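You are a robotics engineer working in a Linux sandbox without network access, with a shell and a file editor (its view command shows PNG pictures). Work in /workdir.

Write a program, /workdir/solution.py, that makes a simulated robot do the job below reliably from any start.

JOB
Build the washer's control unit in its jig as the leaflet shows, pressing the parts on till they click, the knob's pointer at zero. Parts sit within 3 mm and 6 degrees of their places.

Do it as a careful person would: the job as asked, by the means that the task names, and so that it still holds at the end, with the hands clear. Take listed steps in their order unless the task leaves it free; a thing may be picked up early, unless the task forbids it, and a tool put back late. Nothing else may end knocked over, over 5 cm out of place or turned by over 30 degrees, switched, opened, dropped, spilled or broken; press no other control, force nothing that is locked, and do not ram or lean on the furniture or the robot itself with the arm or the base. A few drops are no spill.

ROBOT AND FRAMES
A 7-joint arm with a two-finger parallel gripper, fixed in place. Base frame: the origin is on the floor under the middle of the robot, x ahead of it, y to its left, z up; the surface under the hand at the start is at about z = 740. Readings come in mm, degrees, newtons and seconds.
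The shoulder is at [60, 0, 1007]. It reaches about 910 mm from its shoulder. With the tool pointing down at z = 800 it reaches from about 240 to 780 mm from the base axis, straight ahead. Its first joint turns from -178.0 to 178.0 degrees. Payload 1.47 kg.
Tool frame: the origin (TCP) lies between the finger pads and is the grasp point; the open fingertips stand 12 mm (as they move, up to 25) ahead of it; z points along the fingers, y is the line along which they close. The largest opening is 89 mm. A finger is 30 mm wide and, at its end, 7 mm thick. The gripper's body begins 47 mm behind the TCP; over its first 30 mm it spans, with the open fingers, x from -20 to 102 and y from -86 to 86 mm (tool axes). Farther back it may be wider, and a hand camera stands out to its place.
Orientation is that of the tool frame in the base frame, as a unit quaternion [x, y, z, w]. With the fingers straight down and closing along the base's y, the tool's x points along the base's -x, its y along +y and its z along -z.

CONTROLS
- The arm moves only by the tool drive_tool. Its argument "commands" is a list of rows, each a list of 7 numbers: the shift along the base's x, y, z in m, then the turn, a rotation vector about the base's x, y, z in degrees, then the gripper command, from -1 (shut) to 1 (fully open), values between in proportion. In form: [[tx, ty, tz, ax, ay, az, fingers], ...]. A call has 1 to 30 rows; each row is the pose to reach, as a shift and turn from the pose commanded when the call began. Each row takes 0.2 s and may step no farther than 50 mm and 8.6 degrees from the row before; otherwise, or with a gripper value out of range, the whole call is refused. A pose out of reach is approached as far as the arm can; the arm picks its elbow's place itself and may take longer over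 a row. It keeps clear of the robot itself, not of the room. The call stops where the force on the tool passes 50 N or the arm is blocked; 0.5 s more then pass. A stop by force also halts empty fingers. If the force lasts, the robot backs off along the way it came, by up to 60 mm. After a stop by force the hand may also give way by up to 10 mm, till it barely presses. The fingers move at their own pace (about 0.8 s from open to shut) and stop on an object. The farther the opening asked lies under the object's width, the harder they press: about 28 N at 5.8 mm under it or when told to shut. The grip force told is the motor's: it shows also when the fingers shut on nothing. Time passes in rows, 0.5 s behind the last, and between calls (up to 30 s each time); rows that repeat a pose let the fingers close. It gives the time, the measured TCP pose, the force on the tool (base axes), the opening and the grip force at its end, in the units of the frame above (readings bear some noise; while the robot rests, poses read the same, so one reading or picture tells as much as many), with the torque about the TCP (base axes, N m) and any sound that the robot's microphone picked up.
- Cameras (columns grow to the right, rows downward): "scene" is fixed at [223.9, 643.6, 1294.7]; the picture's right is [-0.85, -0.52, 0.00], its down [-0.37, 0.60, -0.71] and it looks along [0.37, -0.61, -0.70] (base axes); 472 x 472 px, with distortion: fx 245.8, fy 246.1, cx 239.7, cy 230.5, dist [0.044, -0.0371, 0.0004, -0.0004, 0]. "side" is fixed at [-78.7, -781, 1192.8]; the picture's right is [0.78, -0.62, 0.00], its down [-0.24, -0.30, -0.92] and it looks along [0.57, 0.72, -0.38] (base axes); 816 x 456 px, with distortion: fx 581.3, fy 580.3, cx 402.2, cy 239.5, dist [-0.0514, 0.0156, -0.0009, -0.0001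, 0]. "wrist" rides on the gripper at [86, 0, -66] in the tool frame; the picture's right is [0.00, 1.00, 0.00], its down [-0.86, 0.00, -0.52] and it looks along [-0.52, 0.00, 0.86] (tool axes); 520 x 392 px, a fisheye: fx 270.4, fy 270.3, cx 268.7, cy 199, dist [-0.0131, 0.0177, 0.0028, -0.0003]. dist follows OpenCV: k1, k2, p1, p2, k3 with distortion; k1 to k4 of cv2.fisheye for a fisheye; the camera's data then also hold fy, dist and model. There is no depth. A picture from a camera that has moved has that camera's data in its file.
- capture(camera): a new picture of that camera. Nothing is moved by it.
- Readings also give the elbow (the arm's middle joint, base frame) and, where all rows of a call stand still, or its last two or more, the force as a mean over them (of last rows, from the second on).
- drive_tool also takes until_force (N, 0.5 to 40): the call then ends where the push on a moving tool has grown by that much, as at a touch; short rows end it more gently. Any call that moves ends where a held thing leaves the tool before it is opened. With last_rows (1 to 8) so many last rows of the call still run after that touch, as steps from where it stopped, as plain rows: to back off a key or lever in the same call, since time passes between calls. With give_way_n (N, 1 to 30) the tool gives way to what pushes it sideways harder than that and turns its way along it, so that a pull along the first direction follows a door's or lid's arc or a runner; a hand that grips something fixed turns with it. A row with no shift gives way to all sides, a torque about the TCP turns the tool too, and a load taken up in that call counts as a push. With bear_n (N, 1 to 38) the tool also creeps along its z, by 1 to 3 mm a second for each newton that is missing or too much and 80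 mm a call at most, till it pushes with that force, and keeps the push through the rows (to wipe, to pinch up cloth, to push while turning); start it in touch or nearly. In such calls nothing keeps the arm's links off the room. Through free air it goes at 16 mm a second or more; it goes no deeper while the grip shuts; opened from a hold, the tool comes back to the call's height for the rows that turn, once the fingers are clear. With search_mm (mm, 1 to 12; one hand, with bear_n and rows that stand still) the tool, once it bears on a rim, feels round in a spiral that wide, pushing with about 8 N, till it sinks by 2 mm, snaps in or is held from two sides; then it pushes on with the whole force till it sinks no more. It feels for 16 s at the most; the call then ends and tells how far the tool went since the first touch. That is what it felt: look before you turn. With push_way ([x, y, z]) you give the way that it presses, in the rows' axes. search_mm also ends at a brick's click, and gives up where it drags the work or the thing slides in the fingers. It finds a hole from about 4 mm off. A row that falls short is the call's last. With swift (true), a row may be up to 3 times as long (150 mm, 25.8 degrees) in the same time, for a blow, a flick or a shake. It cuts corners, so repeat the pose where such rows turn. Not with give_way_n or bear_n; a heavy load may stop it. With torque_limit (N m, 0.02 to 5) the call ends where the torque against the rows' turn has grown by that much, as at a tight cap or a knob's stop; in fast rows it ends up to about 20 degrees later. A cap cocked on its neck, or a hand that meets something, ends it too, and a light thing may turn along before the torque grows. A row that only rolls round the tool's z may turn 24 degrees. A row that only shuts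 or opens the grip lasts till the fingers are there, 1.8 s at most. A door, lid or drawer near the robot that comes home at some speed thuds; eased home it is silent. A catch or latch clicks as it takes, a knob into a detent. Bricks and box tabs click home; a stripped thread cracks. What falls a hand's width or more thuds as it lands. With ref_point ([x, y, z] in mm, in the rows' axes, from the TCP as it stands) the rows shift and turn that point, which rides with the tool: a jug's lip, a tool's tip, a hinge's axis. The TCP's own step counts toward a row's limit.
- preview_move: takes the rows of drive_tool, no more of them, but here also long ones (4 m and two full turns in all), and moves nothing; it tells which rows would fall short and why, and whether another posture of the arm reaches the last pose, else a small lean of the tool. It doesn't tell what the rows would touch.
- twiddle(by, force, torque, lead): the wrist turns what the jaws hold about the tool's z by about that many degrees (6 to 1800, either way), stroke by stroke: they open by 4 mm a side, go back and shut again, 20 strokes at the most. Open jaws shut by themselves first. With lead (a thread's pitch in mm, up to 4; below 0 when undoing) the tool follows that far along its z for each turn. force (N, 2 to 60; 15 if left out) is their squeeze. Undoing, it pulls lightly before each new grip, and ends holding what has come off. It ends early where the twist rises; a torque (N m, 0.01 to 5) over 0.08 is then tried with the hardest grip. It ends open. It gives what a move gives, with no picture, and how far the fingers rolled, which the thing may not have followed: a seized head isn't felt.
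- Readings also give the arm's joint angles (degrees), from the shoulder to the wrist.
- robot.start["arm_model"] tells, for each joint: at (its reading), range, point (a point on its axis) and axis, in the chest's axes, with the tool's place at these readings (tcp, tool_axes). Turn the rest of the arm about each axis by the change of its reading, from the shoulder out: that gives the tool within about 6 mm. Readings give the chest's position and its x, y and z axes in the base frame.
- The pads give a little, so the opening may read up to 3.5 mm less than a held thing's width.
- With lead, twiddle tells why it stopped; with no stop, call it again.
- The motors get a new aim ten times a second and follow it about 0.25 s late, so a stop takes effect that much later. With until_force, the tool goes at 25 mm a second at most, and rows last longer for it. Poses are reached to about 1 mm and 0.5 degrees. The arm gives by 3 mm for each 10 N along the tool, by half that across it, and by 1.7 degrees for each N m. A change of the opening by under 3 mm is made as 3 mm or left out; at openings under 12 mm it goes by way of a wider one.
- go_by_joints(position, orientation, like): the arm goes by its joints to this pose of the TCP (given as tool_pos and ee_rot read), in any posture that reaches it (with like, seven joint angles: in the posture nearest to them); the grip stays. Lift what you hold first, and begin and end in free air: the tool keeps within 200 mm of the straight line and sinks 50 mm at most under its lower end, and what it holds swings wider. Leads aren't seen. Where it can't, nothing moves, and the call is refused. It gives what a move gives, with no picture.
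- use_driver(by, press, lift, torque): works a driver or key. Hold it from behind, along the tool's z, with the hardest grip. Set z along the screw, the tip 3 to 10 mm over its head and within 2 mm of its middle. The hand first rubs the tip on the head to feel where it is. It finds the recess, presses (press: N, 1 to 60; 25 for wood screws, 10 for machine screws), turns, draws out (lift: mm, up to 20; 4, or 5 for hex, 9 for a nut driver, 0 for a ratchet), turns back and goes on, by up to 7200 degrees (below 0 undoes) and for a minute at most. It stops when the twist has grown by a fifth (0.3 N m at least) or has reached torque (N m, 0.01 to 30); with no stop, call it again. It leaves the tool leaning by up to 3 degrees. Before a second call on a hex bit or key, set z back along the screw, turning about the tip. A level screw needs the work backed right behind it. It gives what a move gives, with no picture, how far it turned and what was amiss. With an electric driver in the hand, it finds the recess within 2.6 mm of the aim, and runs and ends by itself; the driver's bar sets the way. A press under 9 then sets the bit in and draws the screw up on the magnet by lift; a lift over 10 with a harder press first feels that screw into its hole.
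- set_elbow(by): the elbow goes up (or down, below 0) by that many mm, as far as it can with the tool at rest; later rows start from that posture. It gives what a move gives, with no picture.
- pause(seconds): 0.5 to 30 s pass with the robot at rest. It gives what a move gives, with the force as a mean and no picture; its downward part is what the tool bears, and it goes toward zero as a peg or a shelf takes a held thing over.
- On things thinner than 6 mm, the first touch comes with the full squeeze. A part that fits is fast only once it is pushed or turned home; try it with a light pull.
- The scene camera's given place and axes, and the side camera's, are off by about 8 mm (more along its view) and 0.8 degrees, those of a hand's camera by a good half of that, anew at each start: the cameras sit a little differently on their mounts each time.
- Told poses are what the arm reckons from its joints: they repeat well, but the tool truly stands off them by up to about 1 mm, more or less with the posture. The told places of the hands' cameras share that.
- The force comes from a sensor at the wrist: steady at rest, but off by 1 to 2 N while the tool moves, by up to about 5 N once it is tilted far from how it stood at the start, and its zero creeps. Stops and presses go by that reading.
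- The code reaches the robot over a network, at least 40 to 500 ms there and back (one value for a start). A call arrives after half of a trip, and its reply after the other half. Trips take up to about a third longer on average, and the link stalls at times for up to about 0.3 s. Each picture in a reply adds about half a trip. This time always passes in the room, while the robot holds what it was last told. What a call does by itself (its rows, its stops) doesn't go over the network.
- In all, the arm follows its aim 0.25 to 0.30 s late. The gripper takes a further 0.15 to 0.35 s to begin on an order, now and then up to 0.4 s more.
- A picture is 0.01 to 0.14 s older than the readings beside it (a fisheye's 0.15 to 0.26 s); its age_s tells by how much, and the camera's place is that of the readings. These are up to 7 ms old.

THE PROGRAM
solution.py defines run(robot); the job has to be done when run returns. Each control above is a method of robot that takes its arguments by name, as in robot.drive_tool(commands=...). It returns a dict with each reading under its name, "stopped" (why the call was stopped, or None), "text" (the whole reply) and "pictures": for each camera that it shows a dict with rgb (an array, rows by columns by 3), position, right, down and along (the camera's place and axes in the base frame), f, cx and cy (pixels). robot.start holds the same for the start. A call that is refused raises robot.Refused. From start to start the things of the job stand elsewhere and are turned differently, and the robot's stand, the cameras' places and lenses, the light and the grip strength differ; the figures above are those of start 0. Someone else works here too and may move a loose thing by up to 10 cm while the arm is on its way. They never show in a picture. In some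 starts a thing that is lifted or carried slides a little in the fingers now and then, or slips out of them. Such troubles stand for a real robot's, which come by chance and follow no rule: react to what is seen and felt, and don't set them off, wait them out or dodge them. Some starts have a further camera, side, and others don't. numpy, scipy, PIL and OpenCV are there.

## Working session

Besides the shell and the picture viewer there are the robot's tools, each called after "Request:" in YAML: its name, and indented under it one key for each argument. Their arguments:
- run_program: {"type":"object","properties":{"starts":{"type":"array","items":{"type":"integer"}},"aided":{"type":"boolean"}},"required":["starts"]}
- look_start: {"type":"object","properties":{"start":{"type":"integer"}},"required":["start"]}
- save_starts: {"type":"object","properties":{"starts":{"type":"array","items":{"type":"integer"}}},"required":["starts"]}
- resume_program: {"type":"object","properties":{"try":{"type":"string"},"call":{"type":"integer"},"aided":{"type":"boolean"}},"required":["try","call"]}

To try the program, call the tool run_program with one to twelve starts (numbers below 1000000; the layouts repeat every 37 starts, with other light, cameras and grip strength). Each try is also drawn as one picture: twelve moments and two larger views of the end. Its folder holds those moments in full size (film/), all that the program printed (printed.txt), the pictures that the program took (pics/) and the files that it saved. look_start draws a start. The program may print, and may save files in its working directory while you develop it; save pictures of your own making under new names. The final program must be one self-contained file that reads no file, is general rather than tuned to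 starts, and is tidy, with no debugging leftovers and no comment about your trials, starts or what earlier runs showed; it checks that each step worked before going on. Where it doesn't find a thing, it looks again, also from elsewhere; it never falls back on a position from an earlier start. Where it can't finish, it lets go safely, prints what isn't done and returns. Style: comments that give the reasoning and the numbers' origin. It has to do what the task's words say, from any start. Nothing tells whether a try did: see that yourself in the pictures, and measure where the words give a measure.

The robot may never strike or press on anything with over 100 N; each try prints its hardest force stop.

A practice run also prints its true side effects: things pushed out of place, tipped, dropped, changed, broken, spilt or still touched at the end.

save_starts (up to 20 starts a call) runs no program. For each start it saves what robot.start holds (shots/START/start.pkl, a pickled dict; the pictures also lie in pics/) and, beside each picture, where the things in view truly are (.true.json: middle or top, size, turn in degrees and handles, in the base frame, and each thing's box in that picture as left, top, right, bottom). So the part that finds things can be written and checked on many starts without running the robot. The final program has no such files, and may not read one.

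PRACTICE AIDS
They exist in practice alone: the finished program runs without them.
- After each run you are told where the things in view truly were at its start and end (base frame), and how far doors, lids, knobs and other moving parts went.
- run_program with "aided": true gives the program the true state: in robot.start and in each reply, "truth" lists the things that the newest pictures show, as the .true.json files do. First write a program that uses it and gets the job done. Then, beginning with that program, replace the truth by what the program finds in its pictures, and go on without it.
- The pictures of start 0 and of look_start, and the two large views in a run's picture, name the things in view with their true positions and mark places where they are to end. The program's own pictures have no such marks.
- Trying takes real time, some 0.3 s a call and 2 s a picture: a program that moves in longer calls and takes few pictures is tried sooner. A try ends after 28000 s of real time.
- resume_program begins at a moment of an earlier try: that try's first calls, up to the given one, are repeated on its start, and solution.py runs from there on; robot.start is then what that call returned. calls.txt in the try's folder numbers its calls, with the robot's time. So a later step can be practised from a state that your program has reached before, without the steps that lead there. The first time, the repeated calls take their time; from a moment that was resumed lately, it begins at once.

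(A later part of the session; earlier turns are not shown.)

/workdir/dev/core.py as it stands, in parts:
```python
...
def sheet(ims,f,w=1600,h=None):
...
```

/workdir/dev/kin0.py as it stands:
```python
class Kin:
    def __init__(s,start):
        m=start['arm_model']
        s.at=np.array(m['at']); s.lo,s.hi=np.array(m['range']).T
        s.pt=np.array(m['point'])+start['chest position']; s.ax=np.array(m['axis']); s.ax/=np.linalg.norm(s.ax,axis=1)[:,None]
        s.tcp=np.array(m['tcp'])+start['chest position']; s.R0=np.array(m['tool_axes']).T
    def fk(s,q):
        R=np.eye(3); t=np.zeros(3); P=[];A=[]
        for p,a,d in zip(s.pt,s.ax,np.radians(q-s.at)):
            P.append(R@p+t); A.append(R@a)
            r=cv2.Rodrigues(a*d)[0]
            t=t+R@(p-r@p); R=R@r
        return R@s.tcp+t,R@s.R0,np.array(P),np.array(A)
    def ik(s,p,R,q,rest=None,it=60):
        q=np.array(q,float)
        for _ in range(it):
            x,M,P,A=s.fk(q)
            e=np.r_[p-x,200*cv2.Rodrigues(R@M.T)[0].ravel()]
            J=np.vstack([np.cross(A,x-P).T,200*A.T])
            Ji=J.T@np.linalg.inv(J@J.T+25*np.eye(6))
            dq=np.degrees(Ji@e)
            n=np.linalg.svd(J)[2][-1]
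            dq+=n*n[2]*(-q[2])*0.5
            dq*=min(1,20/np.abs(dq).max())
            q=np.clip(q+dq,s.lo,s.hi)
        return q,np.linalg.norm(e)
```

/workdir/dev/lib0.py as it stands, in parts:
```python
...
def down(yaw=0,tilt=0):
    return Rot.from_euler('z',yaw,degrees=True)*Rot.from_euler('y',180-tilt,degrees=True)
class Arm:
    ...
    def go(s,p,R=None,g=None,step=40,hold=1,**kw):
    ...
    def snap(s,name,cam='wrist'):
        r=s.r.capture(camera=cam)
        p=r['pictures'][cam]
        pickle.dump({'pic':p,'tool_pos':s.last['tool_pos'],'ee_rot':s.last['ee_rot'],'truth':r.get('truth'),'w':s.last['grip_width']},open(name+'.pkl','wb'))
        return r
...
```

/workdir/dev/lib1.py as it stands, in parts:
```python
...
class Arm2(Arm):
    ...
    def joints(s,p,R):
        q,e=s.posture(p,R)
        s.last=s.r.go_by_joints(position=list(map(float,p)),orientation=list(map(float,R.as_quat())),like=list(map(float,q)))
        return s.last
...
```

View /workdir/tmp/a.png

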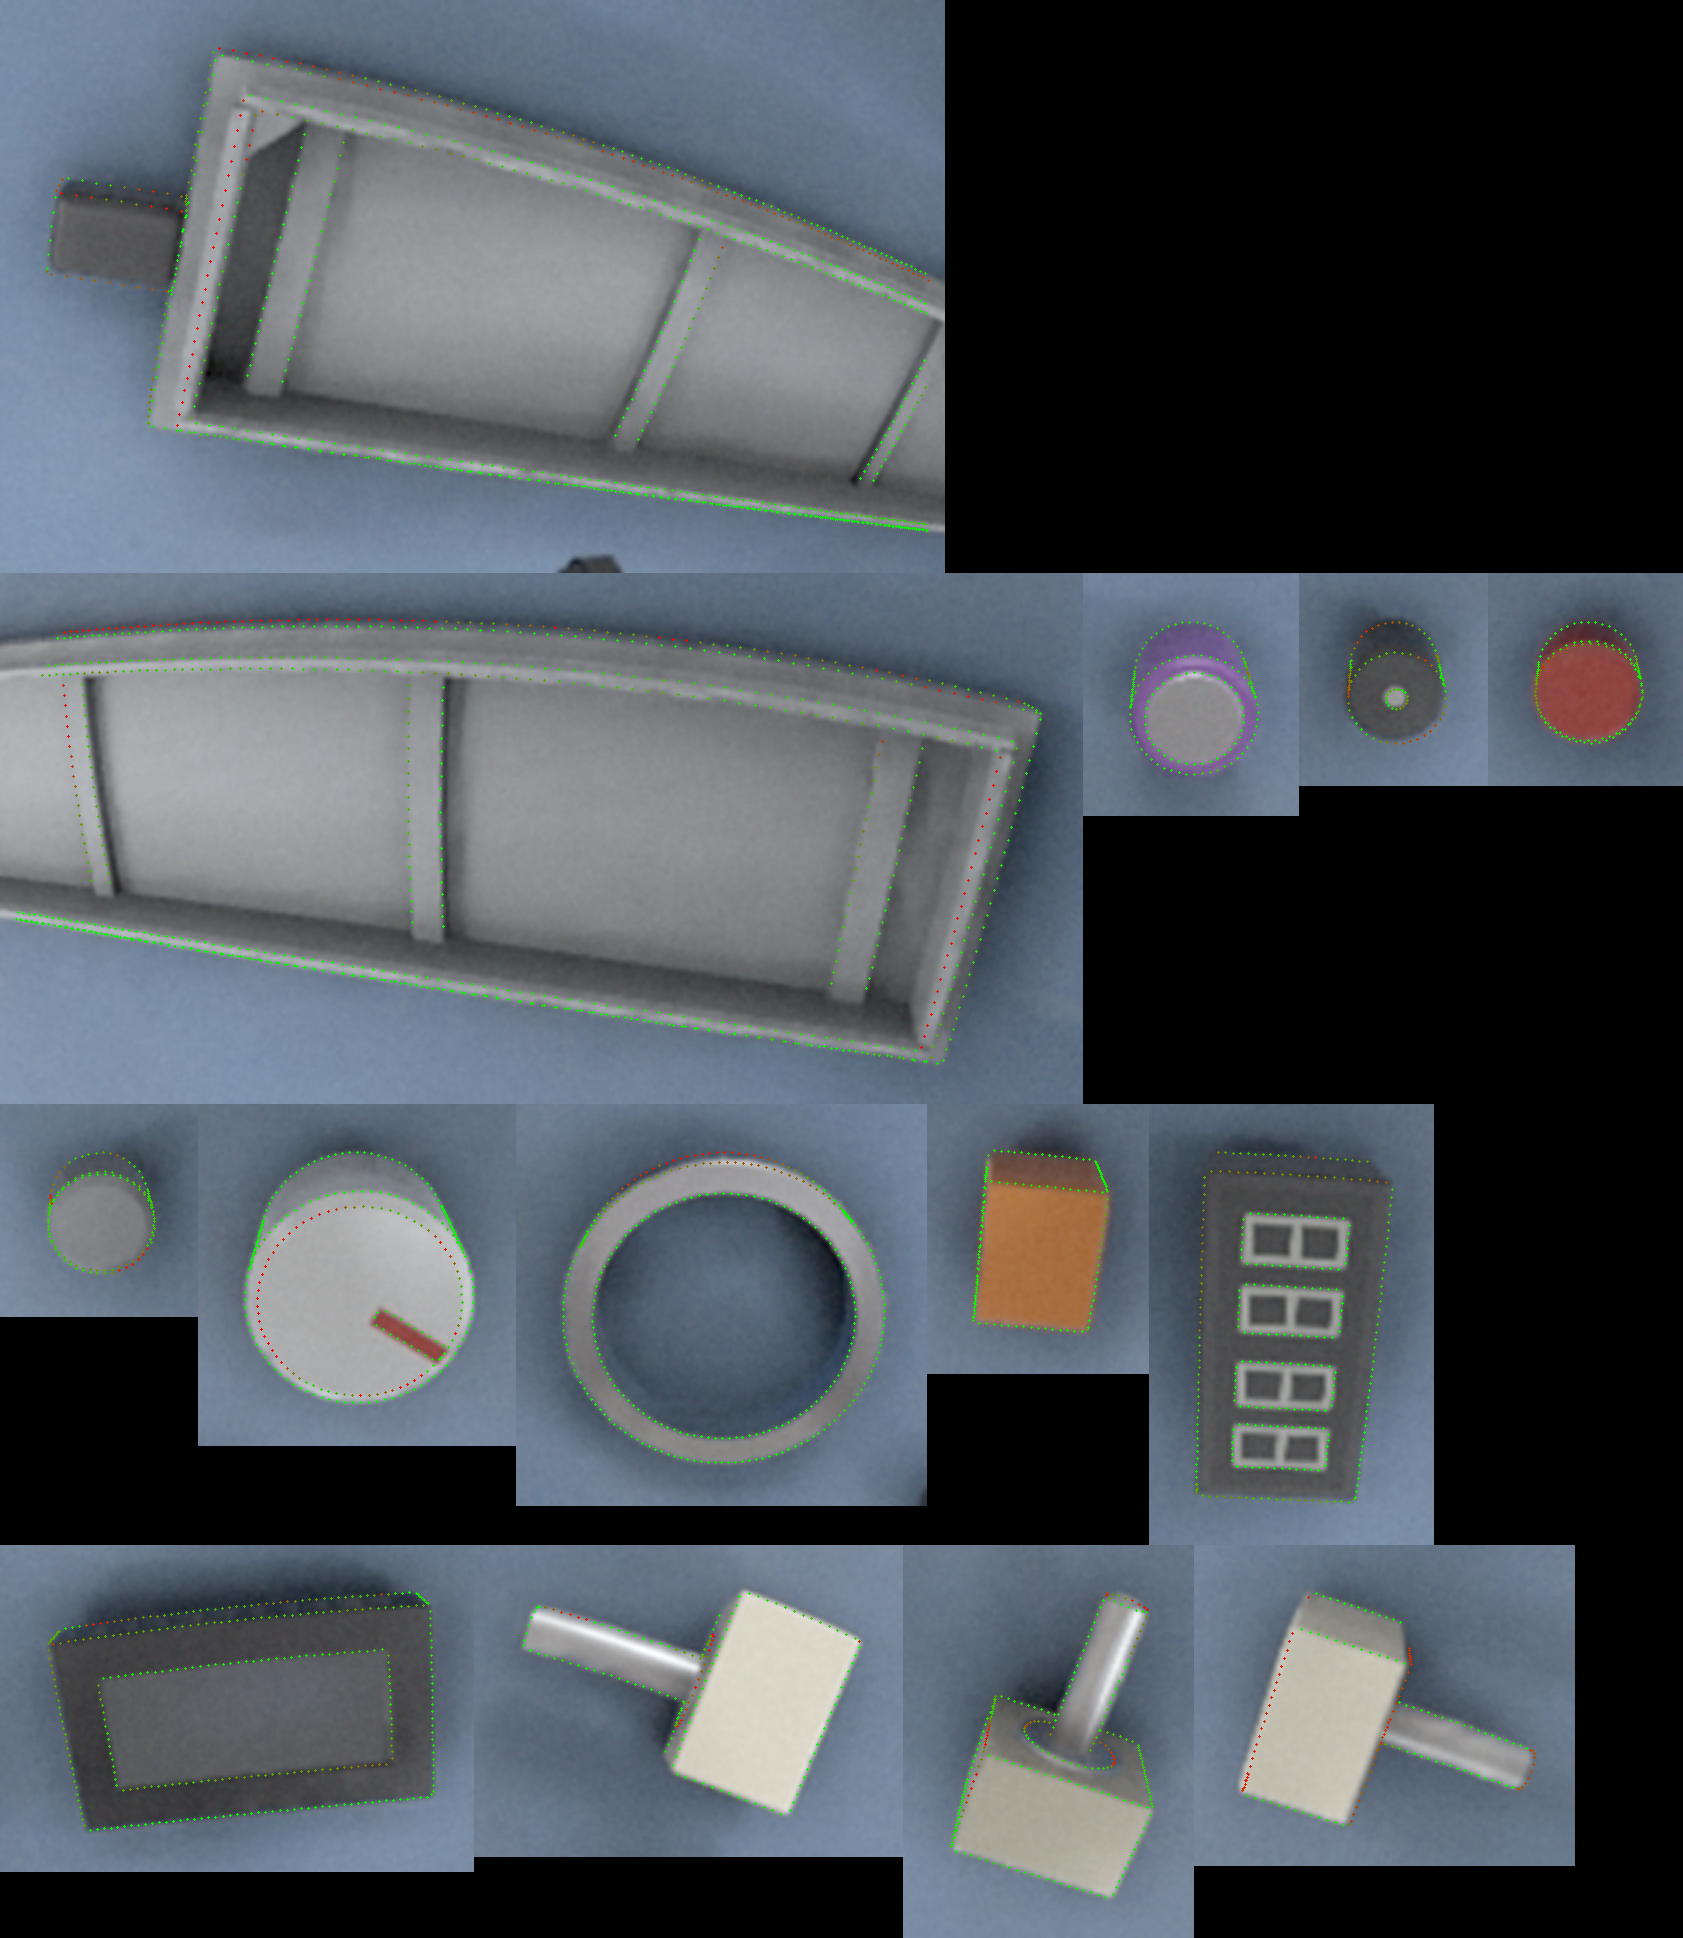

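```bash
cd /workdir
cat dev/lib0.py dev/kin0.py dev/lib1.py > solution.py; cat >> solution.py <<'E'
def show(tag,r):
    extra=[l for l in r['text'].split('\n') if l.split(':')[0] not in ('clock','tool_pos','ee_rot','force','torque','grip_width','grasp_force','joint angles','elbow','chest position','chest axes',"joints allow a turn about the tool's z of")]
    print(tag,r['clock'],r['tool_pos'],r['ee_rot'],'F',r['force'],'T',r['torque'],'w',r['grip_width'],r['grasp_force'],extra)
def run(robot):
    a=Arm2(robot)
    def rows(l,tag,**kw):
        a.last=robot.drive_tool(commands=[[x/1000,y/1000,z/1000,0,0,0,a.g] for x,y,z in l],**kw); show(tag,a.last)
    show('j',a.joints([456,40,850],down(90)))
    for d in [(0,0,0),(0,0,0),(.3,0,0),(.3,0,0),(-.3,0,0),(0,.5,0),(0,-.5,0),(1,0,0),(-1,0,0),(3,0,0),(-3,0,0),(0,0,-3),(0,0,-3),(0,0,-10),(0,0,-10),(0,0,26),(20,0,0),(-20,0,0)]:
        rows([d],str(d))
    a.last=robot.pause(seconds=1); show('p',a.last)
    def settle(p,R):
        a.go(p,R,hold=0); a.go(p,R,hold=0)
    def tip(w): return np.interp(w,(0, 8, 18, 31, 44, 58, 71, 89), (24.5, 25.0, 25.3, 24.9, 23.9, 21.7, 18.5, 12.3))
    def job(n,xy,yaw,w,gap,u,seat,yaw2=90.1,h=830):
        z=740+gap+tip(w)
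        a.g=(w+12)/44.4-1
        a.go(a.p*[1,1,0]+[0,0,h]); a.joints([*xy,h],down(yaw)); a.go([*xy,z+25],down(yaw)); settle([*xy,z],down(yaw)); show(n+' at',a.last)
        a.g=-1; rows([(0,0,0)],'grip'); rows([(0,0,20),(0,0,h-z)][:1],'lift'); a.go([*xy,h],down(yaw)); a.snap(n+'_held')
        t=np.array([455.63,40.15])+u*np.array([np.cos(np.radians(-89.9)),np.sin(np.radians(-89.9))])
        a.joints([*t,h],down(yaw2)); zt=seat+z-740
        a.go([*t,zt+25],down(yaw2)); settle([*t,zt+14],down(yaw2)); show('over, seat at %.1f'%zt,a.last); a.snap(n+'_over')
        rows([(0,0,-2*k) for k in range(1,12)],'touch',until_force=3)
        for f in (8,16,24): rows([(0,0,0)]*5,'bear%d'%f,bear_n=f)
        a.snap(n+'_in')
        a.g=(w+8)/44.4-1; rows([(0,0,3),(0,0,3)],'open'); a.go(a.p+[0,0,40]); a.snap(n+'_done')
    job('hou',(370.48,373.15),99.07,59.4,1.5,0,751)
    job('brd',(633.49-.37,288+41.5),90.52,22,6,-41.5,757)
    job('cap',(289.16,-95.54),40,16,6,-109,759)
    job('disp',(331.32,-402.82),121.06-90-90+90+90-90+0,22,6,0,759) if 0 else job('disp',(331.32,-402.82),121.06-180,22,6,0,759)
    job('buz',(374.6,-265.58),60,12.6,6,38,759)
    job('rel',(513.05,-168.75),64.25,19,6,62,759)
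    job('fas',(520.65,348.71),102.43,59,4,0,761.5)
    job('ring',(315.17,-34.26),90,44,1.5,-74,781.5,h=850)
    job('bez',(443.96,-296.52),58.74,28,1.5,0,781.5,h=850)
    job('red',(431.6,-165.51),90,14,2,-114,781.5,h=850)
E
```

```text
(no output)
```

Request:
run_program:
  starts: [0]

```text
start 0: the program ran to its end; ended at 302 s after 240 calls; force stops 1, the hardest at 50 N; side effects: none; picture: runs/007_start0/film.png
truly, at the start (base frame, mm): unit housing middle [369.0, 383.0, 748.0], turned -81.0 degrees; circuit board middle [633.0, 288.0, 750.0], turned -90.0 degrees; purple capacitor middle [289.0, -95.0, 749.0], turned -39.0 degrees; selector switch middle [383.0, -198.0, 751.0], turned -52.0 degrees; display module middle [331.0, -402.0, 748.0], turned 121.0 degrees; buzzer middle [374.0, -265.0, 748.0], turned 59.0 degrees; relay middle [277.0, 116.0, 748.0], turned 42.0 degrees; relay middle [512.0, -169.0, 748.0], turned 64.0 degrees; relay middle [549.0, -402.0, 748.0], turned -109.0 degrees; fascia middle [520.0, 349.0, 753.0], turned -78.0 degrees; display bezel middle [443.0, -296.0, 744.0], turned -121.0 degrees; dial ring middle [314.0, -34.0, 744.0], turned 108.0 degrees; programme knob middle [459.0, -219.0, 752.0], turned 119.0 degrees; red button cap middle [431.0, -166.0, 746.0], turned -44.0 degrees; grey button cap middle [582.0, -118.0, 746.0], turned -96.0 degrees; grey button cap middle [313.0, 19.0, 746.0], turned -167.0 degrees
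truly, at the end (base frame, mm): unit housing middle [455.0, 49.0, 759.0], turned -90.0 degrees; circuit board middle [456.0, 39.0, 767.0], turned -90.0 degrees; purple capacitor middle [456.0, 148.0, 769.0], turned 11.0 degrees; selector switch middle [383.0, -198.0, 751.0], turned -52.0 degrees; display module middle [456.0, 39.0, 769.0], turned -90.0 degrees; buzzer middle [456.0, 1.0, 767.0], turned 84.0 degrees; relay middle [277.0, 116.0, 748.0], turned 42.0 degrees; relay middle [456.0, -23.0, 768.0], turned 90.0 degrees; relay middle [549.0, -402.0, 748.0], turned -109.0 degrees; fascia middle [455.0, 40.0, 776.0], turned -90.0 degrees; display bezel middle [455.0, 40.0, 787.0], turned -90.0 degrees; dial ring middle [455.0, 114.0, 787.0], turned 106.0 degrees; programme knob middle [459.0, -219.0, 752.0], turned 119.0 degrees; red button cap middle [455.0, 154.0, 788.0], turned -44.0 degrees; grey button cap middle [582.0, -118.0, 746.0], turned -96.0 degrees; grey button cap middle [313.0, 19.0, 746.0], turned -167.0 degrees
8 267.0 [456.2, 39.8, 809.9] [-0.706, 0.708, 0.001, -0.001] F [-3.6, 0.5, 7.5] T [-0.14, 0.03, -0.04] w 28.1 27.9 ['mean force: [-3.44, 0.47, 7.49]', 'stops so far: 1, the hardest at 50 N']
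bear16 268.7 [456.3, 39.9, 809.7] [-0.706, 0.708, 0.001, -0.001] F [-7.6, 0.2, 16.5] T [-0.15, 0.15, -0.11] w 28.1 27.7 ['mean force: [-7.04, 0.24, 15.29]', 'stops so far: 1, the hardest at 50 N']
bear24 270.4 [456.1, 40.3, 808.7] [-0.707, 0.708, 0.001, -0.002] F [-11.0, -0.1, 23.9] T [-0.21, 0.25, -0.07] w 28.1 27.9 ['mean force: [-10.71, 0.03, 22.83]', 'heard: snap', 'stops so far: 1, the hardest at 50 N']
open 272.5 [457.7, 40.5, 806.8] [0.708, -0.706, 0.001, 0.0] F [-2.1, -0.7, 10.7] T [-0.06, 0.11, 0.03] w 32.0 0.8 ['stops so far: 1, the hardest at 50 N']
red at 281.9 [431.5, -165.2, 767.0] [0.708, -0.706, 0.002, 0.001] F [-0.2, 0.1, 0.4] T [-0.02, -0.04, 0.01] w 25.7 0.2 ['stops so far: 1, the hardest at 50 N']
grip 283.4 [431.4, -165.1, 766.9] [0.708, -0.706, 0.002, 0.001] F [-0.2, 0.2, 0.3] T [-0.03, -0.04, 0.01] w 13.9 27.8 ['mean force: [-0.22, 0.22, 0.28]', 'stops so far: 1, the hardest at 50 N']
lift 284.3 [431.8, -165.3, 786.9] [0.708, -0.706, 0.002, 0.001] F [-0.2, 0.1, 0.2] T [-0.01, -0.02, 0.0] w 13.9 28.2 ['stops so far: 1, the hardest at 50 N']
over, seat at 808.7 290.8 [456.5, 154.0, 823.6] [0.708, -0.706, 0.0, -0.001] F [-0.2, 0.3, 0.1] T [-0.04, -0.04, 0.01] w 13.9 27.3 ['stops so far: 1, the hardest at 50 N']
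touch 293.0 [456.1, 154.3, 814.5] [0.708, -0.706, 0.0, -0.001] F [-0.8, 0.7, 1.0] T [-0.03, -0.02, 0.01] w 13.9 28.1 ['stops so far: 1, the hardest at 50 N', "stopped in row 7: the force on the tool changed by as much as was asked; the commanded pose now lies on the row's line, as far along as the tool got"]
bear8 294.7 [455.6, 154.1, 809.4] [0.708, -0.706, 0.0, 0.0] F [-1.8, 0.5, 5.2] T [-0.07, 0.04, 0.0] w 13.9 27.9 ['mean force: [-1.4, 0.67, 3.86]', 'heard: snap', 'stops so far: 1, the hardest at 50 N']
bear16 296.4 [455.7, 154.2, 809.2] [0.708, -0.706, 0.0, 0.0] F [-7.0, -1.5, 16.4] T [-0.12, 0.17, -0.01] w 13.9 28.1 ['mean force: [-6.47, -1.27, 15.25]', 'stops so far: 1, the hardest at 50 N']
bear24 298.2 [455.9, 154.5, 808.4] [0.708, -0.706, 0.0, 0.0] F [-10.6, -2.7, 24.2] T [-0.13, 0.25, 0.0] w 13.9 28.1 ['mean force: [-10.12, -2.55, 23.2]', 'stops so far: 1, the hardest at 50 N']
open 300.1 [457.7, 154.6, 806.6] [0.709, -0.705, 0.002, -0.002] F [-1.4, 0.1, 10.5] T [-0.09, 0.05, 0.01] w 22.4 0.0 ['stops so far: 1, the hardest at 50 N']
```

```bash
cd /workdir && sed -e "s/, 'stops so far[^']*'//; s/'stops so far[^']*',\? \?//; s/: the force on the tool changed by as much as was asked; the commanded pose now lies on the row's line, as far along as the tool got//; s/'mean force[^']*',\? \?//; s/ T \[[^]]*\]//" runs/007_start0/printed.txt | awk 'NR<=20{print $0; next} !/^lift|^grip/{sub(/\[-?0\.[0-9]+, -?0\.[0-9]+, -?0\.[0-9]+, -?0\.[0-9]+\]/,""); print}' | head -85
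```

```text
j 3.0 [456.3, 40.0, 849.4] [-0.707, 0.707, -0.001, 0.001] F [0.2, 0.1, 0.0] w 88.8 0.0 []
(0, 0, 0) 3.9 [456.4, 39.8, 849.7] [-0.706, 0.708, -0.001, 0.002] F [0.1, 0.1, 0.0] w 88.8 0.0 []
(0, 0, 0) 4.8 [456.4, 39.9, 849.7] [-0.706, 0.708, -0.001, 0.002] F [0.1, 0.1, 0.1] w 88.8 0.1 []
(0.3, 0, 0) 5.8 [456.4, 39.9, 849.7] [-0.706, 0.708, -0.001, 0.002] F [0.0, 0.1, 0.1] w 88.8 0.0 []
(0.3, 0, 0) 6.7 [456.4, 39.9, 849.7] [-0.706, 0.708, -0.001, 0.002] F [0.1, 0.1, 0.0] w 88.8 0.1 []
(-0.3, 0, 0) 7.6 [456.4, 39.9, 849.7] [-0.706, 0.708, -0.001, 0.002] F [0.0, 0.1, 0.0] w 88.8 0.0 []
(0, 0.5, 0) 8.5 [455.8, 40.7, 849.7] [-0.706, 0.708, 0.0, 0.001] F [0.1, 0.0, -0.1] w 88.8 0.0 []
(0, -0.5, 0) 9.4 [456.3, 39.7, 849.8] [-0.706, 0.708, -0.001, 0.002] F [0.0, 0.1, 0.2] w 88.8 0.0 []
(1, 0, 0) 10.3 [457.3, 40.6, 849.9] [-0.706, 0.708, -0.001, 0.001] F [0.2, 0.1, 0.0] w 88.8 0.0 []
(-1, 0, 0) 11.2 [456.5, 39.9, 849.9] [-0.706, 0.708, -0.001, 0.002] F [0.0, 0.2, 0.2] w 88.8 0.1 []
(3, 0, 0) 12.1 [459.4, 39.9, 850.0] [-0.706, 0.708, -0.001, 0.001] F [0.0, 0.1, 0.0] w 88.8 0.1 []
(-3, 0, 0) 13.0 [456.7, 40.0, 849.8] [-0.706, 0.708, -0.001, 0.002] F [0.1, 0.2, 0.1] w 88.8 0.0 []
(0, 0, -3) 13.9 [456.5, 40.1, 846.9] [-0.706, 0.708, -0.001, 0.002] F [0.2, 0.0, 0.0] w 88.8 0.0 []
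(0, 0, -3) 14.8 [456.2, 40.0, 844.3] [-0.706, 0.708, -0.001, 0.001] F [0.1, 0.0, 0.0] w 88.8 0.1 []
(0, 0, -10) 15.7 [456.2, 40.0, 833.7] [-0.706, 0.708, -0.001, 0.001] F [0.0, 0.1, 0.0] w 88.8 0.1 []
(0, 0, -10) 16.6 [455.7, 39.5, 824.2] [-0.706, 0.708, -0.001, 0.001] F [0.0, 0.2, 0.0] w 88.8 0.0 []
(0, 0, 26) 17.5 [456.4, 39.9, 850.6] [-0.707, 0.708, -0.001, 0.003] F [0.1, 0.0, 0.1] w 88.8 0.1 []
(20, 0, 0) 18.4 [477.2, 39.7, 849.8] [-0.707, 0.708, 0.0, 0.001] F [0.2, 0.1, 0.0] w 88.8 0.1 []
(-20, 0, 0) 19.3 [455.8, 40.2, 849.7] [-0.707, 0.708, -0.001, 0.002] F [0.0, 0.0, 0.2] w 88.8 0.0 []
p 20.9 [456.1, 40.3, 849.9] [-0.707, 0.708, -0.001, 0.002] F [0.2, 0.2, 0.1] w 88.8 0.1 []
hou at 29.2 [370.7, 372.9, 762.2]  F [0.2, 0.1, -0.1] w 71.9 0.1 []
over, seat at 773.9 38.4 [456.0, 41.0, 787.9]  F [0.1, 0.1, -0.9] w 58.7 27.5 []
touch 40.4 [456.2, 40.6, 779.9]  F [-0.5, 0.3, -0.1] w 58.7 27.0 ["stopped in row 6"]
bear8 42.1 [455.7, 40.0, 773.5]  F [-0.7, -0.2, 1.2] w 58.7 27.2 []
bear16 43.8 [455.8, 40.0, 773.4]  F [-6.4, -0.1, 14.7] w 58.7 27.8 []
bear24 45.5 [455.8, 40.0, 773.3]  F [-9.7, -0.6, 22.1] w 58.7 27.1 []
open 47.4 [456.1, 40.2, 767.6]  F [-0.2, 0.0, 1.0] w 67.7 0.4 []
brd at 57.3 [633.2, 329.6, 771.3]  F [0.2, 0.1, -0.1] w 34.3 0.1 []
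over, seat at 788.2 67.9 [455.8, 81.4, 801.8]  F [0.3, 0.2, -0.8] w 22.1 28.5 []
touch 70.5 [456.0, 81.6, 788.8]  F [0.0, 0.4, 0.4] w 22.1 28.5 ["stopped in row 9"]
bear8 72.3 [456.3, 81.6, 788.3]  F [-1.7, 0.3, 6.4] w 22.1 27.8 []
bear16 74.0 [456.3, 81.6, 788.3]  F [-5.7, -0.6, 15.6] w 22.1 27.6 []
bear24 75.7 [456.4, 81.8, 788.2]  F [-9.0, -1.1, 22.7] w 22.1 27.6 []
open 77.0 [456.5, 81.3, 784.5]  F [0.1, 0.1, 1.7] w 25.7 0.5 ['stopped in row 2: the force on the tool passed its limit at 50 N (the readings are from after the stop); the commanded pose is now the measured one']
cap at 84.6 [288.7, -95.5, 771.6]  F [0.0, 0.0, 0.1] w 29.7 0.0 []
over, seat at 790.2 94.8 [455.9, 148.8, 804.1]  F [0.0, 0.1, 0.0] w 15.5 28.0 []
touch 97.1 [456.0, 149.1, 794.3]  F [0.2, 0.1, 0.1] w 15.5 27.2 ["stopped in row 7"]
bear8 98.8 [457.4, 149.4, 794.4]  F [-2.1, -0.1, 8.0] w 15.5 27.6 []
bear16 100.5 [457.5, 149.6, 794.0]  F [-5.2, -1.4, 16.1] w 15.5 27.7 []
bear24 102.2 [457.4, 150.3, 791.8]  F [-7.7, -2.1, 24.3] w 15.5 27.5 []
open 104.0 [459.4, 148.9, 788.6]  F [1.2, -1.8, 9.1] w 24.4 1.0 []
disp at 116.4 [331.6, -403.4, 771.5]  F [0.1, 0.3, 0.1] w 33.7 0.1 []
over, seat at 790.2 129.4 [455.7, 40.3, 804.0]  F [0.0, 0.1, 0.1] w 22.1 27.5 []
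touch 131.6 [455.2, 39.9, 795.6]  F [0.0, 0.0, 0.6] w 22.1 27.8 ["stopped in row 6"]
bear8 133.3 [456.1, 40.0, 795.5]  F [-1.4, 0.7, 6.8] w 22.1 27.9 []
bear16 135.0 [456.4, 39.9, 795.4]  F [-5.5, -0.3, 16.3] w 22.1 28.0 []
bear24 136.7 [456.8, 39.6, 794.1]  F [-7.3, -2.4, 22.6] w 22.1 27.9 []
open 138.7 [455.5, 40.1, 787.5]  F [-0.1, 0.1, 0.1] w 30.0 0.0 []
buz at 145.8 [374.8, -265.6, 771.2]  F [-0.2, 0.1, 0.1] w 24.8 0.1 []
over, seat at 790.1 154.0 [456.2, 2.1, 804.7]  F [0.0, 0.2, 0.2] w 12.9 27.8 []
touch 156.3 [456.0, 1.9, 793.4]  F [0.0, 0.4, 0.5] w 12.9 27.6 ["stopped in row 7"]
bear8 158.0 [456.7, 2.0, 793.1]  F [-1.5, 1.2, 6.7] w 12.9 27.8 []
bear16 159.8 [456.9, 1.9, 792.9]  F [-5.1, 1.1, 15.8] w 12.9 28.2 []
bear24 161.5 [456.9, 1.8, 788.3]  F [-10.1, 1.4, 25.5] w 12.9 27.7 ['heard: snap']
open 163.4 [456.7, 1.7, 784.1]  F [-2.4, 0.9, 9.6] w 20.5 0.0 []
rel at 172.2 [512.8, -169.2, 771.7]  F [0.2, 0.1, 0.2] w 30.7 0.0 []
over, seat at 790.3 182.0 [456.1, -22.1, 804.9]  F [0.0, 0.1, 0.0] w 19.1 27.9 []
touch 184.6 [456.5, -22.8, 791.8]  F [-0.3, 0.3, 0.7] w 19.1 27.7 ["stopped in row 9"]
bear8 186.3 [456.8, -22.5, 791.6]  F [-2.8, -0.6, 8.7] w 19.1 27.8 []
bear16 188.1 [456.8, -22.6, 791.4]  F [-5.5, 1.5, 15.6] w 19.1 27.9 []
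bear24 189.8 [456.6, -22.6, 790.5]  F [-9.8, -0.8, 24.1] w 19.1 28.0 ['heard: snap']
open 191.7 [456.1, -21.3, 784.1]  F [-0.8, 0.4, 3.1] w 26.7 0.1 []
fas at 199.5 [521.1, 348.3, 764.5]  F [-0.1, 0.3, 0.0] w 71.0 0.0 []
over, seat at 787.0 210.3 [455.2, 39.9, 801.3]  F [-0.1, 0.6, -0.5] w 58.7 27.1 []
touch 212.9 [456.2, 39.8, 788.2]  F [-0.5, 0.4, 0.3] w 58.7 27.6 ["stopped in row 8"]
bear8 214.6 [456.3, 39.8, 787.9]  F [-2.1, 0.9, 6.5] w 58.7 28.0 []
bear16 216.3 [456.3, 39.8, 787.8]  F [-5.2, 0.8, 13.8] w 58.7 27.7 []
bear24 218.0 [455.8, 40.0, 786.7]  F [-10.0, -0.6, 21.9] w 58.7 28.3 ['heard: snap']
open 219.9 [455.7, 39.6, 780.3]  F [-0.2, 0.2, 0.1] w 67.3 0.0 []
ring at 227.0 [316.5, -34.8, 766.3]  F [-0.2, 0.3, 0.3] w 56.4 0.2 []
over, seat at 806.9 236.1 [456.0, 114.1, 821.0]  F [-0.2, 0.3, 0.1] w 42.9 27.2 []
touch 238.6 [456.1, 114.0, 809.9]  F [-0.3, 0.3, 0.9] w 42.9 27.7 ["stopped in row 8"]
bear8 240.3 [456.3, 114.2, 809.7]  F [-1.7, 0.6, 6.4] w 42.9 27.9 []
bear16 242.1 [456.4, 114.3, 809.5]  F [-5.8, -0.8, 15.5] w 42.9 28.2 []
bear24 243.8 [456.0, 114.8, 807.0]  F [-9.3, -1.8, 23.6] w 42.9 27.9 ['heard: snap']
open 245.8 [456.9, 114.7, 804.1]  F [-0.5, 0.1, 7.6] w 52.5 0.9 []
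bez at 254.1 [444.1, -296.2, 766.5]  F [-0.2, 0.3, 0.1] w 39.9 0.1 []
over, seat at 808.0 262.8 [456.6, 39.8, 822.0]  F [0.0, 0.4, 0.2] w 28.1 27.8 []
touch 265.3 [456.1, 39.8, 810.1]  F [-0.2, 0.7, 0.8] w 28.1 27.6 ["stopped in row 8"]
bear8 267.0 [456.2, 39.8, 809.9]  F [-3.6, 0.5, 7.5] w 28.1 27.9 []
bear16 268.7 [456.3, 39.9, 809.7]  F [-7.6, 0.2, 16.5] w 28.1 27.7 []
bear24 270.4 [456.1, 40.3, 808.7]  F [-11.0, -0.1, 23.9] w 28.1 27.9 ['heard: snap']
open 272.5 [457.7, 40.5, 806.8]  F [-2.1, -0.7, 10.7] w 32.0 0.8 []
red at 281.9 [431.5, -165.2, 767.0]  F [-0.2, 0.1, 0.4] w 25.7 0.2 []
over, seat at 808.7 290.8 [456.5, 154.0, 823.6]  F [-0.2, 0.3, 0.1] w 13.9 27.3 []
```

```bash
cd /workdir
python3 -c "
import sys; sys.path.insert(0,'dev')
from core import *
def L(n): return (255*(pickle.load(open(f'runs/007_start0/{n}.pkl','rb'))['pic']['rgb'][:,:,::-1]/255.)**.7).astype(np.uint8)
ims=[L(n) for n in ['hou_over','brd_over','fas_over']]+[cv2.resize(L(n)[172:392,160:390],None,fx=1.7,fy=1.7,interpolation=cv2.INTER_CUBIC) for n in ['cap_over','disp_over','buz_over','rel_over','ring_over','bez_over','red_over','rel_in']]
sheet(ims,'tmp/a.png',w=1600)
"
```

```text
(no output)
```

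View /workdir/tmp/a.png

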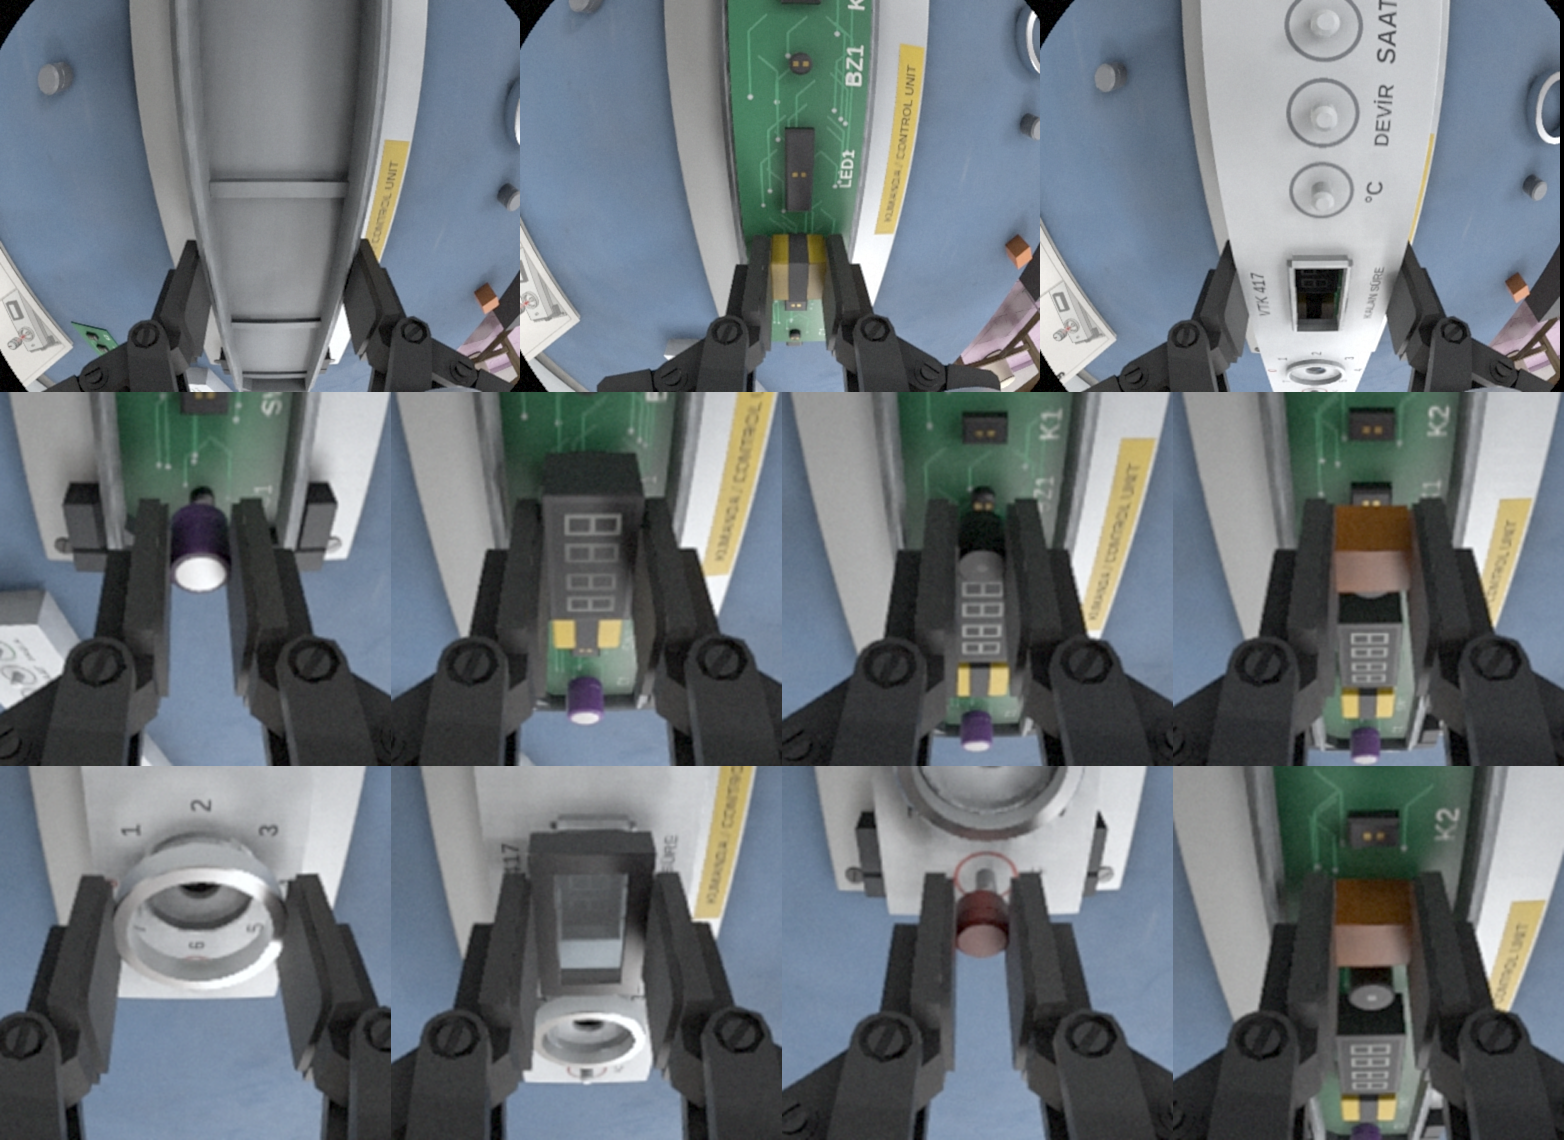

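```bash
cd /workdir && awk '$2>93 && $2<98 || $2>128 && $2<132 || $2>66 && $2<71' runs/007_start0/calls.txt
cat > dev/exp.py <<'E'
def show(tag,r):
    extra=[l[:40] for l in r['text'].split('\n') if l.split(':')[0] not in ('clock','tool_pos','ee_rot','force','torque','grip_width','grasp_force','joint angles','elbow','chest position','chest axes',"joints allow a turn about the tool's z of",'mean force','stops so far')]
    print(tag,r['tool_pos'],'F',r['force'],'w',r['grip_width'],extra or '')
E
cat dev/lib0.py dev/kin0.py dev/lib1.py dev/exp.py > solution.py; cat >> solution.py <<'E'
def run(robot):
    a=Arm(robot); a.g=-1
    def rows(l,tag=None,**kw):
        a.last=robot.drive_tool(commands=[[x/1000,y/1000,z/1000,0,0,0,a.g] for x,y,z in l],**kw)
        if tag: show(tag,a.last)
    c=np.array([455.9,149.1])
    for d in [(x,0) for x in (-3,-2,-1,0,1,2,3)]+[(0,y) for y in (-3,-2,-1,1,2,3)]:
        p=np.array([*(c+d),797.])
        for _ in range(2): rows([p-a.p])
        p0=a.p
        rows([(0,0,-k) for k in range(1,8)],f'{d} from {p0}')
        rows([(0,0,7)])
    for _ in range(2): rows([np.array([*c,797.])-a.p])
    rows([(0,0,-k) for k in range(1,6)],'in')
    for k in range(9):
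        F=np.array(a.last['force'])
        rows([(F[0]*.15-.2,F[1]*.15,-1.3)],'step')
        if 'snap' in a.last['text']: break
    for k in range(3):
        F=np.array(a.last['force'])
        rows([(F[0]*.15,F[1]*.15,F[2]*.25)],'ease')
E
```

```text
53 66.1 s drive_tool
54 67.0 s drive_tool
55 67.9 s drive_tool
56 68.0 s capture
57 70.5 s drive_tool
76 93.9 s drive_tool
77 94.8 s drive_tool
78 94.9 s capture
79 97.1 s drive_tool
98 128.5 s drive_tool
99 129.4 s drive_tool
100 129.6 s capture
101 131.6 s drive_tool
```

Request:
resume_program:
  try: "007_start0"
  call: 77

```text
start 0: the program ran to its end; ended at 172 s after 67 calls; force stops 1, the hardest at 50 N; side effects: wj capacitor is still touched; picture: runs/008_start0/film.png
truly, at the start (base frame, mm): unit housing middle [369.0, 383.0, 748.0], turned -81.0 degrees; circuit board middle [633.0, 288.0, 750.0], turned -90.0 degrees; purple capacitor middle [289.0, -95.0, 749.0], turned -39.0 degrees; selector switch middle [383.0, -198.0, 751.0], turned -52.0 degrees; display module middle [331.0, -402.0, 748.0], turned 121.0 degrees; buzzer middle [374.0, -265.0, 748.0], turned 59.0 degrees; relay middle [277.0, 116.0, 748.0], turned 42.0 degrees; relay middle [512.0, -169.0, 748.0], turned 64.0 degrees; relay middle [549.0, -402.0, 748.0], turned -109.0 degrees; fascia middle [520.0, 349.0, 753.0], turned -78.0 degrees; display bezel middle [443.0, -296.0, 744.0], turned -121.0 degrees; dial ring middle [314.0, -34.0, 744.0], turned 108.0 degrees; programme knob middle [459.0, -219.0, 752.0], turned 119.0 degrees; red button cap middle [431.0, -166.0, 746.0], turned -44.0 degrees; grey button cap middle [582.0, -118.0, 746.0], turned -96.0 degrees; grey button cap middle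 [313.0, 19.0, 746.0], turned -167.0 degrees
truly, at the end (base frame, mm): unit housing middle [455.0, 50.0, 759.0], turned -90.0 degrees; circuit board middle [455.0, 40.0, 767.0], turned -90.0 degrees; purple capacitor middle [454.0, 149.0, 768.0], turned 11.0 degrees; selector switch middle [383.0, -198.0, 751.0], turned -52.0 degrees; display module middle [331.0, -402.0, 748.0], turned 121.0 degrees; buzzer middle [374.0, -265.0, 748.0], turned 59.0 degrees; relay middle [277.0, 116.0, 748.0], turned 42.0 degrees; relay middle [512.0, -169.0, 748.0], turned 64.0 degrees; relay middle [549.0, -402.0, 748.0], turned -109.0 degrees; fascia middle [520.0, 349.0, 753.0], turned -78.0 degrees; display bezel middle [443.0, -296.0, 744.0], turned -121.0 degrees; dial ring middle [314.0, -34.0, 744.0], turned 108.0 degrees; programme knob middle [459.0, -219.0, 752.0], turned 119.0 degrees; red button cap middle [431.0, -166.0, 746.0], turned -44.0 degrees; grey button cap middle [582.0, -118.0, 746.0], turned -96.0 degrees; grey button cap middle [313.0, 19.0, 746.0], turned -167.0 degrees
(-3, 0) from [452.2 148.8 797.3] [453.5, 148.8, 790.6] F [2.1, -0.9, 2.5] w 15.5 ['heard: snap']
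(-2, 0) from [453.7 149.8 797.7] [453.9, 149.8, 791.6] F [-0.3, -0.4, 2.3] w 15.5 
(-1, 0) from [455.  149.1 796.4] [455.0, 149.2, 790.8] F [-0.7, 0.0, 2.9] w 15.5 
(0, 0) from [456.2 149.1 797.4] [456.3, 149.4, 791.4] F [-1.3, -0.1, 2.5] w 15.5 
(1, 0) from [456.6 148.9 796.9] [456.5, 149.0, 790.7] F [-3.6, -0.2, 1.0] w 15.5 
(2, 0) from [457.2 149.3 796.6] [457.0, 149.7, 792.0] F [-9.3, -0.1, 3.7] w 15.5 
(3, 0) from [457.8 149.3 797.1] [457.2, 149.6, 791.8] F [-12.8, -0.3, 3.5] w 15.5 
(0, -3) from [457.6 147.7 798.6] [456.9, 147.9, 793.0] F [-6.5, 5.5, 2.6] w 15.5 
(0, -2) from [457.  147.6 797.8] [456.8, 147.7, 792.2] F [-4.5, 6.9, 2.7] w 15.5 
(0, -1) from [456.3 147.7 796.7] [456.5, 147.7, 790.9] F [-1.9, 4.6, 3.1] w 15.5 
(0, 1) from [455.1 149.5 796.1] [456.2, 149.8, 791.2] F [-1.4, -0.5, 3.5] w 15.5 
(0, 2) from [455.9 150.4 796.3] [456.1, 150.6, 791.8] F [-0.9, -4.6, 2.3] w 15.5 
(0, 3) from [455.7 150.5 796.7] [456.3, 150.6, 792.0] F [-2.1, -8.7, 3.0] w 15.5 
in [456.2, 150.5, 794.0] F [-0.2, -4.4, 0.8] w 15.5 
step [456.2, 150.4, 792.9] F [-0.3, -4.3, 0.8] w 15.5 
step [456.4, 150.4, 791.8] F [-0.5, -2.6, 1.8] w 15.5 
step [456.4, 150.3, 791.7] F [-1.5, -2.9, 4.0] w 15.5 
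step [456.3, 150.3, 791.6] F [-1.0, -2.3, 5.2] w 15.5 
step [456.3, 150.3, 791.5] F [-1.9, -2.9, 7.4] w 15.5 
step [456.3, 150.2, 791.3] F [-1.2, -2.1, 8.5] w 15.5 
step [456.2, 149.8, 790.8] F [-1.9, -3.3, 11.6] w 15.5 
step [456.2, 149.8, 790.8] F [-3.2, -2.9, 13.3] w 15.5 
step [456.2, 149.8, 790.8] F [-2.5, -2.3, 14.5] w 15.5 
ease [456.0, 149.7, 790.9] F [1.9, -0.2, 7.0] w 15.5 
ease [455.1, 149.6, 790.8] F [0.8, -0.5, 4.2] w 15.5 
ease [454.0, 149.2, 790.9] F [1.0, 0.9, 2.9] w 15.5
```

```bash
cd /workdir && cat dev/lib0.py dev/kin0.py dev/lib1.py dev/exp.py > solution.py; cat >> solution.py <<'E'
def run(robot):
    a=Arm(robot); a.g=-1
    def rows(l,tag=None,**kw):
        a.last=robot.drive_tool(commands=[[x/1000,y/1000,z/1000,0,0,0,a.g] for x,y,z in l],**kw)
        if tag: show(tag,a.last)
    c=np.array([454.5,149.1])
    for d in [(x,0) for x in (-4,-3,-2,-1,0,1,2,3,4)]+[(0,y) for y in (-4,-3,-2,-1,1,2,3,4)]:
        p=np.array([*(c+d),797.])
        for _ in range(2): rows([p-a.p])
        p0=a.p
        rows([(0,0,-k) for k in range(1,6)],f'{d} from {p0}')
        rows([(0,0,5)])
    for _ in range(2): rows([np.array([*(c+(2.5,1.5)),796.])-a.p])
    rows([(0,0,0)]*3,'search',bear_n=20,search_mm=4)
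    print(a.last['text'])
    for k in range(3):
        F=np.array(a.last['force'])
        rows([(F[0]*.1,F[1]*.1,F[2]*.25)],'ease')
E
```

```text
(no output)
```

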